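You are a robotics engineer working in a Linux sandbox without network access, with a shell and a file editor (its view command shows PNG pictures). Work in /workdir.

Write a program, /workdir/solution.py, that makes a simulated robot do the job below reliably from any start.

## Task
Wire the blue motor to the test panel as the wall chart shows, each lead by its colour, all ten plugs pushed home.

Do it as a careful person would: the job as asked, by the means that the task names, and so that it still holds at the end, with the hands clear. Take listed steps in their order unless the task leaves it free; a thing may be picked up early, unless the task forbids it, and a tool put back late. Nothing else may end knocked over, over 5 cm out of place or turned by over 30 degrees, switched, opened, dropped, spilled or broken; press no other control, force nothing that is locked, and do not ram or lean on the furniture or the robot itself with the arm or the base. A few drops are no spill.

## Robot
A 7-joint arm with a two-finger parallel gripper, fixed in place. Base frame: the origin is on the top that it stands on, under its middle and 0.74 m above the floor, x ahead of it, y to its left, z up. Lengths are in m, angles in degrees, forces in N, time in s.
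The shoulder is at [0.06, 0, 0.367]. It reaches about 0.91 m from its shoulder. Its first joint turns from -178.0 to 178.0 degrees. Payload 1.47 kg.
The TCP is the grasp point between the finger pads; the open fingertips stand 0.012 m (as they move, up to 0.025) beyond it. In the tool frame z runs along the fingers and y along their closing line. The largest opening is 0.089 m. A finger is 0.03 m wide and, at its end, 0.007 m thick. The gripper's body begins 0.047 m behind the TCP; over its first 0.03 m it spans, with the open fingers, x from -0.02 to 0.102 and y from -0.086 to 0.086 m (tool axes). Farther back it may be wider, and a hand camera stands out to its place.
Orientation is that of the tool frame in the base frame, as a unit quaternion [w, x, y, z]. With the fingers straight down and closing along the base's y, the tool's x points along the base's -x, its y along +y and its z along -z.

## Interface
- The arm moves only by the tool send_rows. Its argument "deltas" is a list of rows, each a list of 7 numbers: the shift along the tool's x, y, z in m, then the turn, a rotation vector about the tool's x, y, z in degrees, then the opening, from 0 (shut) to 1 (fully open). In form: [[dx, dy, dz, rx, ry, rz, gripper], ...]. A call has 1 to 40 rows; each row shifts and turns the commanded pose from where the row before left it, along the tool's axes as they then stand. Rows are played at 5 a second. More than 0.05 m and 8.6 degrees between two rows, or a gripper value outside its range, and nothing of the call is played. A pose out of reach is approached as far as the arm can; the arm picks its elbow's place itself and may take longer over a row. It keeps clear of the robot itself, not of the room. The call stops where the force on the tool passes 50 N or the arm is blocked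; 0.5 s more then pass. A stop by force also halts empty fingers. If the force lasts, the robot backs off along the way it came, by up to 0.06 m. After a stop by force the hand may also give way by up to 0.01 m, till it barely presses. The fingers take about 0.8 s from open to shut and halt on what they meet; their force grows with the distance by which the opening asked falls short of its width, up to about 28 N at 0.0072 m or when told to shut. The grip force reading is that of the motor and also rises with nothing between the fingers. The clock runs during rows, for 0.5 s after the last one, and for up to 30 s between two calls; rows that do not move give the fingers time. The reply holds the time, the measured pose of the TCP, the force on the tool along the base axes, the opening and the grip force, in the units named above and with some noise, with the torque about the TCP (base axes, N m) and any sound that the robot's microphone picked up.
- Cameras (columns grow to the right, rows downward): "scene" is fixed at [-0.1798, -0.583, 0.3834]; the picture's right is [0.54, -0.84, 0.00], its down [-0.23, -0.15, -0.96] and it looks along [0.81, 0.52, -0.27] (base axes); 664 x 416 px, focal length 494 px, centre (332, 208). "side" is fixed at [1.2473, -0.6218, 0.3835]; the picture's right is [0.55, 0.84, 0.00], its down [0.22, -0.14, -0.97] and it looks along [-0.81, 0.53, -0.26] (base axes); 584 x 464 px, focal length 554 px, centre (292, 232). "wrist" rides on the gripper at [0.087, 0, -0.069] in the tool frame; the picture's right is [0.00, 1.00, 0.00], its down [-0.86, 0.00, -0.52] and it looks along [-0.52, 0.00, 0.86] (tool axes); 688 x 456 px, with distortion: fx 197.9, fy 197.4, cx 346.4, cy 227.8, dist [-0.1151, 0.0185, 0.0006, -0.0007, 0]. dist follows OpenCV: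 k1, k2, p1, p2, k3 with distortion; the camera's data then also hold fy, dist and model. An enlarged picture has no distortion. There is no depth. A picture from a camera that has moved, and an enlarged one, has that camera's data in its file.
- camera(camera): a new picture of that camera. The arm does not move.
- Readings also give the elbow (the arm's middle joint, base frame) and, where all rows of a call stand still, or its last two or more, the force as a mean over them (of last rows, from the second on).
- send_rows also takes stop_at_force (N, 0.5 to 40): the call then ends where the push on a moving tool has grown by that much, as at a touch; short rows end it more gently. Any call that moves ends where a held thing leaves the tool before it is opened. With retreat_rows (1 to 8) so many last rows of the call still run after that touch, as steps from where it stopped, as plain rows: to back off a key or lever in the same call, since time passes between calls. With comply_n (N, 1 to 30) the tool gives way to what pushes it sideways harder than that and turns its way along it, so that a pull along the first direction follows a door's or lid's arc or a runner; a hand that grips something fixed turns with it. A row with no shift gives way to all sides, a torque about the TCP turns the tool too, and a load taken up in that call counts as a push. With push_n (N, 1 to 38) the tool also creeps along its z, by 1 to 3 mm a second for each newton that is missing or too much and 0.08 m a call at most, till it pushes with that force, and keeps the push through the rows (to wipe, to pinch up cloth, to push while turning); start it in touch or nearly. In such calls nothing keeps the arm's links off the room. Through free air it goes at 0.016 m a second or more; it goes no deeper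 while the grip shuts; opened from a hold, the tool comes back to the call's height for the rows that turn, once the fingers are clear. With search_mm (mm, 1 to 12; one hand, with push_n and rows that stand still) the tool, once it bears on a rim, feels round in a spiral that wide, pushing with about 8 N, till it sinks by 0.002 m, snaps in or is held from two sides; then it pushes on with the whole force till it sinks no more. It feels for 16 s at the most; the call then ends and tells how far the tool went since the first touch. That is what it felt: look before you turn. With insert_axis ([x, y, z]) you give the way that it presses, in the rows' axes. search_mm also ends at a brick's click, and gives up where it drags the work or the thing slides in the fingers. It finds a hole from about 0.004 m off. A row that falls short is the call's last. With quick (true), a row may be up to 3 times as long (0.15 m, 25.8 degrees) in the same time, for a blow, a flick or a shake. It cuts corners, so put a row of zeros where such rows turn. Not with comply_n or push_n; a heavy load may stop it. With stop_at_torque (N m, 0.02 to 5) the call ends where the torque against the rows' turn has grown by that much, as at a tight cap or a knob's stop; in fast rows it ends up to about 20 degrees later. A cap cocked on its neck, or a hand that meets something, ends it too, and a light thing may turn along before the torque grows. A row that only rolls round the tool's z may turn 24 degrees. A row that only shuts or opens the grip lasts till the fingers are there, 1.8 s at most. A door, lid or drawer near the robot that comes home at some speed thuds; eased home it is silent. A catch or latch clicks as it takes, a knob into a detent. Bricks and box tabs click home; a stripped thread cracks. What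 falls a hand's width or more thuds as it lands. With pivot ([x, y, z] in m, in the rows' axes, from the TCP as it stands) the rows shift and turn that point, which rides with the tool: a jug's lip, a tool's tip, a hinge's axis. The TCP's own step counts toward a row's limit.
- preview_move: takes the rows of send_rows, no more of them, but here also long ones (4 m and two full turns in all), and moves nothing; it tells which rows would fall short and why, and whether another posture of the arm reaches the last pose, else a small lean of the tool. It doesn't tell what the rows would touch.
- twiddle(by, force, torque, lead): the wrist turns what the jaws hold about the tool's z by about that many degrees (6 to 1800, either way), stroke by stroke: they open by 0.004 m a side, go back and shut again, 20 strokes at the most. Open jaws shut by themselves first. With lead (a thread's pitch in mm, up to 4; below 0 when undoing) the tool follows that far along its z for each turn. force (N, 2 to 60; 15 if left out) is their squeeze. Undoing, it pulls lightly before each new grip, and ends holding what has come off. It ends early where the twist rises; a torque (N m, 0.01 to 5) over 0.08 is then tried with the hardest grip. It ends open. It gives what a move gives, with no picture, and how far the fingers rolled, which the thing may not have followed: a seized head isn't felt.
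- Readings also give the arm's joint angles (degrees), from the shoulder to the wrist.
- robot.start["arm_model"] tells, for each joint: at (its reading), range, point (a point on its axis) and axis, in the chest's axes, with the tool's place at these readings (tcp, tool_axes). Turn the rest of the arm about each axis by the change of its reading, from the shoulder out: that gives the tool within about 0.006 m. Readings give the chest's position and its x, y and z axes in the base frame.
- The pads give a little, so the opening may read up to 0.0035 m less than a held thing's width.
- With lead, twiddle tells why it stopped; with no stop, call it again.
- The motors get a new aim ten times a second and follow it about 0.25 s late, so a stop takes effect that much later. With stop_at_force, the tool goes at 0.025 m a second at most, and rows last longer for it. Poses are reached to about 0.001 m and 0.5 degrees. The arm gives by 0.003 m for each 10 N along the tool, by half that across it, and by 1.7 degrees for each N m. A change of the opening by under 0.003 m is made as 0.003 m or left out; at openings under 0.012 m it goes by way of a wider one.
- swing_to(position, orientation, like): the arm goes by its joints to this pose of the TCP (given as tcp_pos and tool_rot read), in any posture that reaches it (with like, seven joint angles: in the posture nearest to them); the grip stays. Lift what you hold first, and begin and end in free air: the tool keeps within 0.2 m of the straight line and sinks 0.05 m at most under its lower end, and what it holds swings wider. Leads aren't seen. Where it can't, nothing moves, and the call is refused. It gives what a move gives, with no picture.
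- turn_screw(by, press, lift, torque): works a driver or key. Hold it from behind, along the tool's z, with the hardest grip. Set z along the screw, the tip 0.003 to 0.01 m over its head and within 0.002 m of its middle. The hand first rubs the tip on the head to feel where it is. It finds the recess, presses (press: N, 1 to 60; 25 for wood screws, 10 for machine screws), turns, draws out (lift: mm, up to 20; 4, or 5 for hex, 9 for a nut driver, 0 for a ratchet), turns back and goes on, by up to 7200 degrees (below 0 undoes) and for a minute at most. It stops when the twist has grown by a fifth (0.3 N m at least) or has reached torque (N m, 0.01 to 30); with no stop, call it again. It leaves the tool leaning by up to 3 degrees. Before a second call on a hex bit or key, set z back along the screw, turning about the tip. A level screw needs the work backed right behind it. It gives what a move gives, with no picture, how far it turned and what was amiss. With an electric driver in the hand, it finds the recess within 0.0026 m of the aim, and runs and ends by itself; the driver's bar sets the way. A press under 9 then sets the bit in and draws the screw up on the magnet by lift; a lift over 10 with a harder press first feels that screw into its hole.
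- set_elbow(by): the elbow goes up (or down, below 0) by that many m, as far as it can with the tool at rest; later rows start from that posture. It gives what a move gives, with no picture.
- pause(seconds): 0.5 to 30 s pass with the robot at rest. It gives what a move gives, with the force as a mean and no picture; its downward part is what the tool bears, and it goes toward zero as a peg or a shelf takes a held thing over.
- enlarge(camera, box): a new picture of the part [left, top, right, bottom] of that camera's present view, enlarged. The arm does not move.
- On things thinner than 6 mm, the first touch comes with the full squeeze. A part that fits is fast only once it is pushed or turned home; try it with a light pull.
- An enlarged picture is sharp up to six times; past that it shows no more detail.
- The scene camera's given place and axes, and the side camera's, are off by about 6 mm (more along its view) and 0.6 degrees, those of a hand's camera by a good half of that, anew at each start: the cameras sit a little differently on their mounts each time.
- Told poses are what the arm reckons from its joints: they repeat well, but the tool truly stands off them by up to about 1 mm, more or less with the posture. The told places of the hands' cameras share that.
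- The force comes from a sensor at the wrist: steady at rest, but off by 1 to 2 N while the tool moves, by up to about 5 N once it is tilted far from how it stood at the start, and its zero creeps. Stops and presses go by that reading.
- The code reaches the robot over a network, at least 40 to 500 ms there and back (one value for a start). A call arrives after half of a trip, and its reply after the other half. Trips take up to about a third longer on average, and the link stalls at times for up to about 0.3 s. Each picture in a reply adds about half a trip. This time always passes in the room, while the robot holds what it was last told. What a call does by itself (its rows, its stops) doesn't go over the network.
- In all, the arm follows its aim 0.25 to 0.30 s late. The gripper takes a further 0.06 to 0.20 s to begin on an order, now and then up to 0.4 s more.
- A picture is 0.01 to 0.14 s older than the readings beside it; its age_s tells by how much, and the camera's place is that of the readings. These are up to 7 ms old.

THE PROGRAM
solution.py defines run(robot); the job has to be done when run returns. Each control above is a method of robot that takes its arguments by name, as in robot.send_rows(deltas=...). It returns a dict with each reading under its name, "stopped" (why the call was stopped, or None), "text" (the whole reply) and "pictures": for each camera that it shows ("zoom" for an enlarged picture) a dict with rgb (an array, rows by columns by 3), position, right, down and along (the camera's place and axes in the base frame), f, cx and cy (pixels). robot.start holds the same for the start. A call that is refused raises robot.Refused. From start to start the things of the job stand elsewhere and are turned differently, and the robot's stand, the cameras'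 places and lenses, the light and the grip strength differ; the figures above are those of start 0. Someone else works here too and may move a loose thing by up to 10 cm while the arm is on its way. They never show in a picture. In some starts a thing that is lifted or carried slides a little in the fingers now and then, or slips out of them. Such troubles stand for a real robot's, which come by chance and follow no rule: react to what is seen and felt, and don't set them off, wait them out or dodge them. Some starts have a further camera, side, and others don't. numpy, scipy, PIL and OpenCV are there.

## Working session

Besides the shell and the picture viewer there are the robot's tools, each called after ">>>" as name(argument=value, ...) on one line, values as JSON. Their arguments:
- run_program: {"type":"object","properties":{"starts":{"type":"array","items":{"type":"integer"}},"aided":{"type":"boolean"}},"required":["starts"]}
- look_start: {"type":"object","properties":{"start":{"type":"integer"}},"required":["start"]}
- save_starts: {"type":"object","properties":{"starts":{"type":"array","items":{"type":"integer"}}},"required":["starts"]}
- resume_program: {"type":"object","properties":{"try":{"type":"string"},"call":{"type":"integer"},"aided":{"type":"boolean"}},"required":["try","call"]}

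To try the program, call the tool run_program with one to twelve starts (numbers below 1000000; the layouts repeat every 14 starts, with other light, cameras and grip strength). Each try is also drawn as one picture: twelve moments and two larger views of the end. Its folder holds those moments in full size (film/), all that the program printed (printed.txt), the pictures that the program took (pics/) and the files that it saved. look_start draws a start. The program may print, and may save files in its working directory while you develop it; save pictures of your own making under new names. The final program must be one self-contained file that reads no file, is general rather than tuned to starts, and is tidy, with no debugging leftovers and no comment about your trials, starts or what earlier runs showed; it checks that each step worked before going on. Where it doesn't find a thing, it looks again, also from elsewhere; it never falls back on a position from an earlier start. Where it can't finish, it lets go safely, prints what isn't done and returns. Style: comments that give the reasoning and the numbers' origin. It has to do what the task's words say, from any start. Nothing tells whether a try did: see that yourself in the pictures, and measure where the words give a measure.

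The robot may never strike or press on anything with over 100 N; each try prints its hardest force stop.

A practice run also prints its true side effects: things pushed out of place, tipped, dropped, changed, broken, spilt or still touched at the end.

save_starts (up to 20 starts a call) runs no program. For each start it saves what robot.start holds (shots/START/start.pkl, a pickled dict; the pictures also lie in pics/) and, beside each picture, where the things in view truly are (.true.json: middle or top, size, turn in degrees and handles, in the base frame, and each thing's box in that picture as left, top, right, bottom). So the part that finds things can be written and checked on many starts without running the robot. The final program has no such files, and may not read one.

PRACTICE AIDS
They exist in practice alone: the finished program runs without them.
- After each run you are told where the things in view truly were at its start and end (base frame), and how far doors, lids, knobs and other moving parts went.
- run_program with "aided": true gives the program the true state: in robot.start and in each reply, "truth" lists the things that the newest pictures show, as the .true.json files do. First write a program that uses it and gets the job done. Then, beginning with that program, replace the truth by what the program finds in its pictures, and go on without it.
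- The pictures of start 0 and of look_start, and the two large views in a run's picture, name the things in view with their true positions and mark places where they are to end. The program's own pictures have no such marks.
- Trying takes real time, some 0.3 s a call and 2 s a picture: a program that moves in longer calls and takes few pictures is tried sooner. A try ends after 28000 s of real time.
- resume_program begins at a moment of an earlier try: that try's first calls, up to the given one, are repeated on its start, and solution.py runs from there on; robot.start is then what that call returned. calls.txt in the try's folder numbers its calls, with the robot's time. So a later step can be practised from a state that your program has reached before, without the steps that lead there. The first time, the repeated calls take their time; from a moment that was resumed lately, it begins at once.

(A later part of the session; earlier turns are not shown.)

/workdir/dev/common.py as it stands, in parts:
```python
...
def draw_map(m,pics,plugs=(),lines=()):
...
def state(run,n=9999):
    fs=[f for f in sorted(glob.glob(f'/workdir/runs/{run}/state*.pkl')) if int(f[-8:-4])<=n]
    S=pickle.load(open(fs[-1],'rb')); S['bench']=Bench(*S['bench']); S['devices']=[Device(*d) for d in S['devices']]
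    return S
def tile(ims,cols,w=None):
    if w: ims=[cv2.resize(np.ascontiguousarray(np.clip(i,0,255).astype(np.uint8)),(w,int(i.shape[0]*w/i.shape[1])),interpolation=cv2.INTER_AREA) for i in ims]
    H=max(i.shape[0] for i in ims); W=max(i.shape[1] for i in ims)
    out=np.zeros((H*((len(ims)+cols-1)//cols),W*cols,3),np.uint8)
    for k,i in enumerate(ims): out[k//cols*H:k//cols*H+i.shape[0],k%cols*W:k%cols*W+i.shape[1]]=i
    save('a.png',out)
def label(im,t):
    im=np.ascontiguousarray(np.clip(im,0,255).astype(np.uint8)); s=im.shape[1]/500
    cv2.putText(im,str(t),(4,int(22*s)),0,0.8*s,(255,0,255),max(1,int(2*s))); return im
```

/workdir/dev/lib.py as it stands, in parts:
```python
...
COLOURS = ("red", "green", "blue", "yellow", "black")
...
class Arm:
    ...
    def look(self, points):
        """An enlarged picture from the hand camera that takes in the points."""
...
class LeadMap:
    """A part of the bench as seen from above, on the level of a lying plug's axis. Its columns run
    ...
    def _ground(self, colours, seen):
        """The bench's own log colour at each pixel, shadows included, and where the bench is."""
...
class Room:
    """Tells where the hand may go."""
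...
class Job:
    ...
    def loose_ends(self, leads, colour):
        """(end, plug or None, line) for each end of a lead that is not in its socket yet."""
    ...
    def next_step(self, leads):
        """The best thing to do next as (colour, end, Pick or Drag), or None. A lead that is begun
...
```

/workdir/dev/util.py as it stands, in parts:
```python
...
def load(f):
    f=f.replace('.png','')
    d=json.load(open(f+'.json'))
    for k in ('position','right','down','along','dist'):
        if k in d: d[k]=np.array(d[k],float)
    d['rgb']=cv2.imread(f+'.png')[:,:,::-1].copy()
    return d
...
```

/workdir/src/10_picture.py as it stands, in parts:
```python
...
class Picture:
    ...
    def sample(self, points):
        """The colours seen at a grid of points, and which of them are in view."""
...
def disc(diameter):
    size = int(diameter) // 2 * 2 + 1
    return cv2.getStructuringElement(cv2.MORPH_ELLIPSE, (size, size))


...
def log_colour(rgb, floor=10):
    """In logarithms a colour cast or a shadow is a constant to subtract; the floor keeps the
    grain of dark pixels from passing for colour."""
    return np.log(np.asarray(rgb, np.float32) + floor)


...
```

View /workdir/runs/010_start1/film.png

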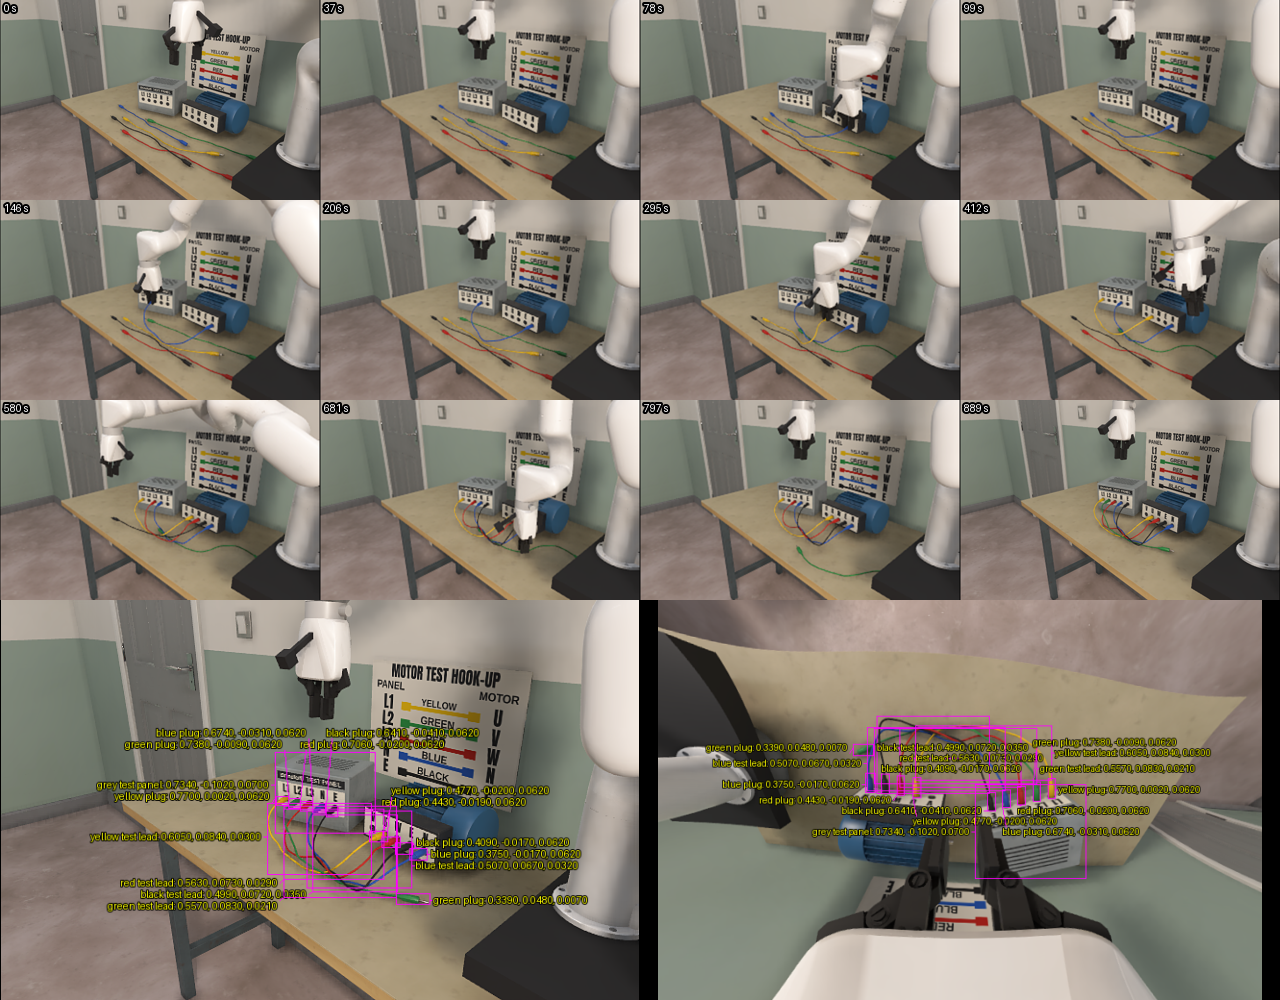

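View /workdir/v/a.png

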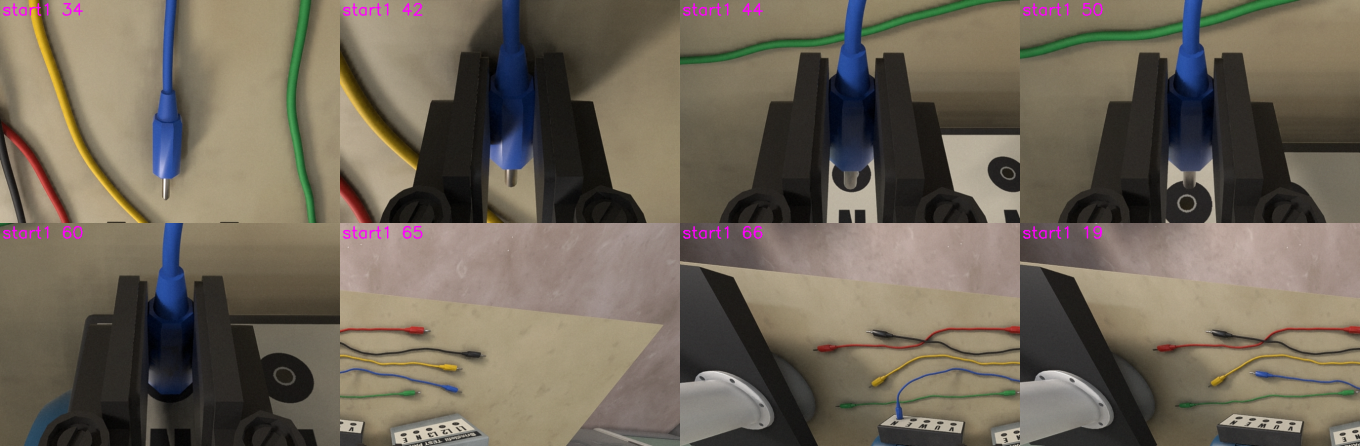

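```bash
cd /workdir; cat > dev/replay.py <<'E'
from common import *
import lib
class R: pass
def job_at(run,n):
    S=state(run,n); r=R(); r.start=pickle.load(open(f"/workdir/shots/{int(run.split('start')[1])%14}/start.pkl",'rb'))
    job=Job(r); job.bench=S['bench']; job.devices=S['devices']; job.room=Room(job.arm.kinematics,job.devices)
    W={d.name:d for d in job.devices}; job.wiring={c:[(W[d],i) for d,i in w] for c,w in S['wiring'].items()}
    for k,v in S.get('more',{}).items(): setattr(job,k,v)
    job.home=S['home']; job.avoid=S['avoid']
    pics=[look(run,S['n']-1),look(run,S['n'])]
    m=LeadMap(pics,job.room.outlines,job.bench.centre,job.bench.yaw-np.pi/2,((-0.52,0.52),(-0.26,0.28)),0.001)
    return job,m,pics,S['n']
if __name__=='__main__':
    ims=[]
    for a in sys.argv[3:]:
        run,ns=a.split(':')
        for n in ns.split(','):
            job,m,pics,n=job_at(run,int(n))
            ends=[e for c in COLOURS if sum((c,k) in job.home for k in (0,1))<2 for e in job.loose_ends(m,c)]
            step=job.next_step(m)
            print(run,n,[(p.colour[:3],e,round(p.likeness,2)) if p else (e,None) for e,p,l in ends],None if step is None else (step[0],step[1],type(step[2]).__name__))
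            im=np.ascontiguousarray(draw_map(m,pics,[p for _,p,_ in ends if p],[l for _,_,l in ends])[::-1])
            px=lambda p: tuple(int(round(v)) for v in (p-m.points[0,0])@m.directions.T/m.step)
            if step and isinstance(step[2],Drag): cv2.arrowedLine(im,px(step[2].pinch.position),px(step[2].pinch.position+step[2].shift),(255,255,255),2)
            if step and isinstance(step[2],Pick): cv2.circle(im,px(step[2].plug.centre),22,(255,255,255),1)
            ims.append(label(im[::-1][40:-40,60:-60],f'{run[4:]} {n}'))
    tile(ims,int(sys.argv[1]),int(sys.argv[2]))
E
python3 dev/replay.py 2 690 010_start1:700,507 010_start3:31,313; sed -n '35,42p;193,201p' runs/010_start1/trace.txt | cut -c1-150
```

```text
010_start1 662 [('gre', 1, 0.7)] None
010_start1 507 [(0, None), ('gre', 1, 0.87)] ('green', 0, 'Drag')
010_start3 31 [('red', 0, 0.86), ('red', 1, 0.8), ('gre', 0, 0.83), ('gre', 1, 0.83), ('blu', 0, 0.85), ('blu', 1, 0.86), ('yel', 0, 0.79), ('yel', 1, 0.85), ('bla', 0, 0.65), ('bla', 1, 0.65)] ('yellow', 0, 'Pick')
010_start3 313 [('red', 0, 0.86), ('red', 1, 0.79), ('gre', 0, 0.84), ('gre', 1, 0.83), ('blu', 0, 0.86), ('blu', 1, 0.84), ('bla', 0, 0.71), ('bla', 1, 0.61)] ('red', 0, 'Pick')
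35 send_rows {} 1 t 46.1 [0.4343, 0.0729, 0.1074] F [0.4, 0.0, 0.0] gap 0.0229 J [9.6, 13.3, 0.9, 142.1, 2.0, 30.6, 9.9]   []
36 send_rows {} 2 t 47.2 [0.4329, 0.0746, 0.0579] F [0.1, -0.6, 0.1] gap 0.0229 J [9.8, 22.3, 1.1, 141.4, 2.5, 22.3, 10.4]   []
37 send_rows {'stop_at_force': 5} 1 t 48.9 [0.4335, 0.0746, 0.0302] F [0.6, -0.4, 0.6] gap 0.0229 J [9.7, 27.7, 1.2, 140.1, 2.7, 18.2, 10.3]   []
38 send_rows {'stop_at_force': 3} 5 t 50.4 [0.4328, 0.0747, 0.0271] F [0.1, -0.2, 0.5] gap 0.0229 J [9.7, 28.3, 1.3, 140.0, 2.7, 17.7, 10.3] STOP stop
39 send_rows {} 1 t 51.2 [0.4336, 0.0739, 0.0283] F [0.2, -0.3, 0.0] gap 0.0229 J [9.6, 28.1, 1.2, 139.9, 2.7, 17.9, 10.2]   []
40 send_rows {} 1 t 52.0 [0.433, 0.0749, 0.0283] F [0.2, 0.0, 0.0] gap 0.0229 J [9.7, 28.1, 1.2, 140.1, 2.7, 17.9, 10.3]   []
41 send_rows {} 1 t 53.2 [0.433, 0.075, 0.0284] F [0.1, -0.1, 0.1] gap 0.0127 J [10.4, 28.0, 0.7, 140.3, 2.3, 17.3, 11.0]   []
42 enlarge {'camera': 'wrist', 'box': [290, 228, 404, 322]} 0 t None None F None gap None J None   []
193 send_rows {} 2 t 261.3 [0.3126, 0.0523, 0.0572] F [0.2, -0.2, -0.1] gap 0.0236 J [11.6, 10.3, -1.0, 165.1, -11.4, 10.6, -10.9]   []
194 send_rows {'stop_at_force': 5} 1 t 263.0 [0.3125, 0.0526, 0.0303] F [0.5, -0.6, 0.4] gap 0.0236 J [14.3, 18.4, -4.1, 163.4, -13.8, 4.1, -8.7]   []
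195 send_rows {'stop_at_force': 3} 5 t 264.3 [0.3128, 0.0525, 0.029] F [0.0, -0.7, 1.1] gap 0.0236 J [14.6, 18.8, -4.4, 163.3, -13.9, 3.7, -8.6] STOP 
196 send_rows {} 1 t 265.1 [0.3127, 0.0527, 0.0299] F [0.3, -0.5, 0.1] gap 0.0236 J [14.3, 18.5, -4.2, 163.4, -13.8, 4.0, -8.7]   []
197 send_rows {} 1 t 265.9 [0.3112, 0.0525, 0.0299] F [0.5, -0.7, 0.2] gap 0.0236 J [14.5, 18.5, -4.3, 163.6, -13.9, 3.7, -8.6]   []
198 send_rows {} 1 t 266.8 [0.3128, 0.0524, 0.03] F [0.0, -0.5, 0.1] gap 0.0236 J [14.3, 18.6, -4.1, 163.3, -13.8, 4.0, -8.7]   []
199 send_rows {} 1 t 267.6 [0.3128, 0.0526, 0.0311] F [0.1, -0.4, 0.0] gap 0.0236 J [14.2, 18.3, -4.1, 163.4, -13.8, 4.2, -8.8]   []
200 send_rows {} 1 t 268.8 [0.3127, 0.0526, 0.0311] F [0.4, -0.5, 0.2] gap 0.0127 J [14.2, 18.3, -4.1, 163.4, -13.8, 4.2, -8.8]   []
201 enlarge {'camera': 'wrist', 'box': [290, 228, 404, 321]} 0 t None None F None gap None J None   []
```

View /workdir/v/a.png

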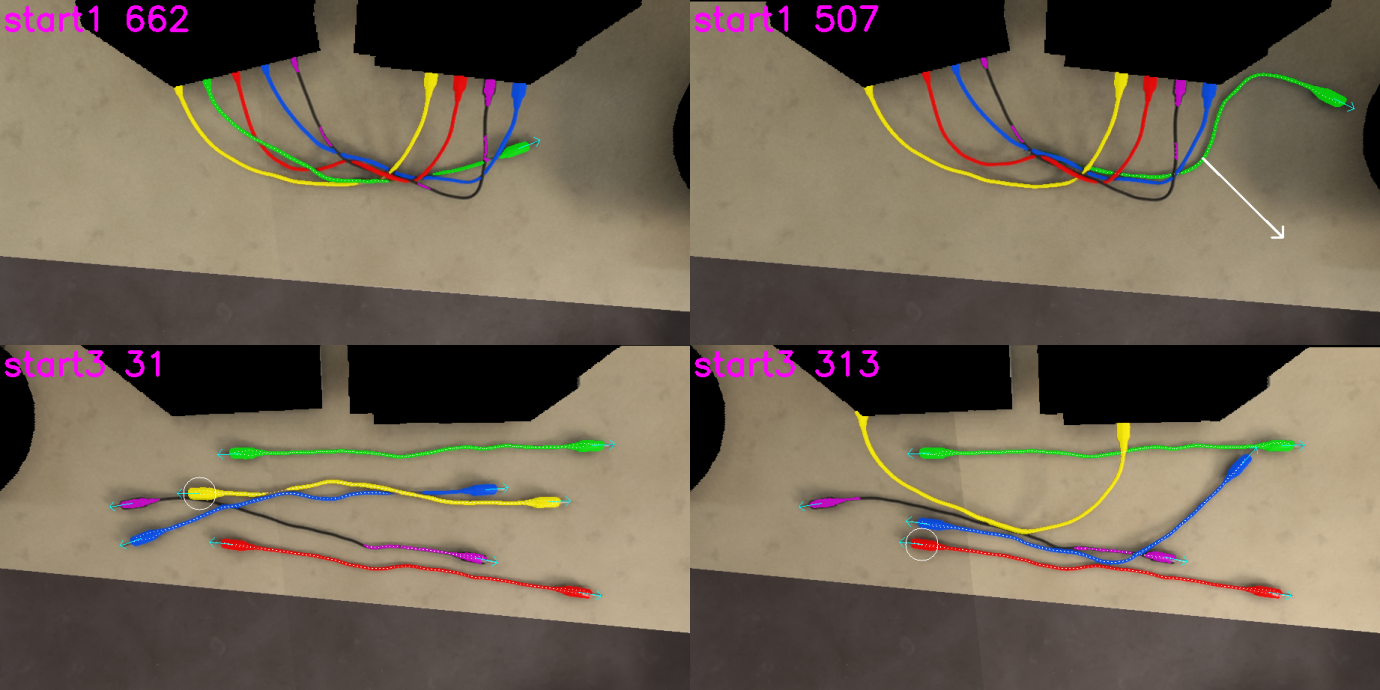

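```bash
cd /workdir; cat > dev/t8.py <<'E'
from replay import *
ims=[]
for run,n,sl in (('010_start1',662,(slice(200,370),slice(420,860))),('010_start3',31,(slice(150,320),slice(200,640)))):
    job,m,pics,n=job_at(run,n)
    con=np.zeros(m.points.shape,np.float32); rgb=con.copy()
    for p in pics:
        c,s=p.sample(m.points); g,_=m._ground(c,s); con[s]=(log_colour(cv2.GaussianBlur(c,(0,0),0.5),1)-g)[s]; rgb[s]=c[s]
    dark=-con.mean(2); neu=con[...,2]-con[...,0]; line=cv2.morphologyEx(dark,cv2.MORPH_TOPHAT,disc(10)); dk=-con.max(2)
    G=lambda x: np.dstack([np.clip(x,0,255)]*3)[sl][::-1]
    col=lambda x,st: cv2.applyColorMap(np.clip(x/st*255,0,255).astype(np.uint8),cv2.COLORMAP_JET)[sl][::-1,:,::-1]
    ims+=[label(rgb[sl][::-1],'rgb'),label(col(dk,1.6),'dark(max) 0..1.6'),label(col(neu+0.3,0.6),'neu -.3...3'),label(col(line,1.0),'line 0..1')]
tile(ims,2,690)
E
python3 dev/t8.py
```

```text
(no output)
```

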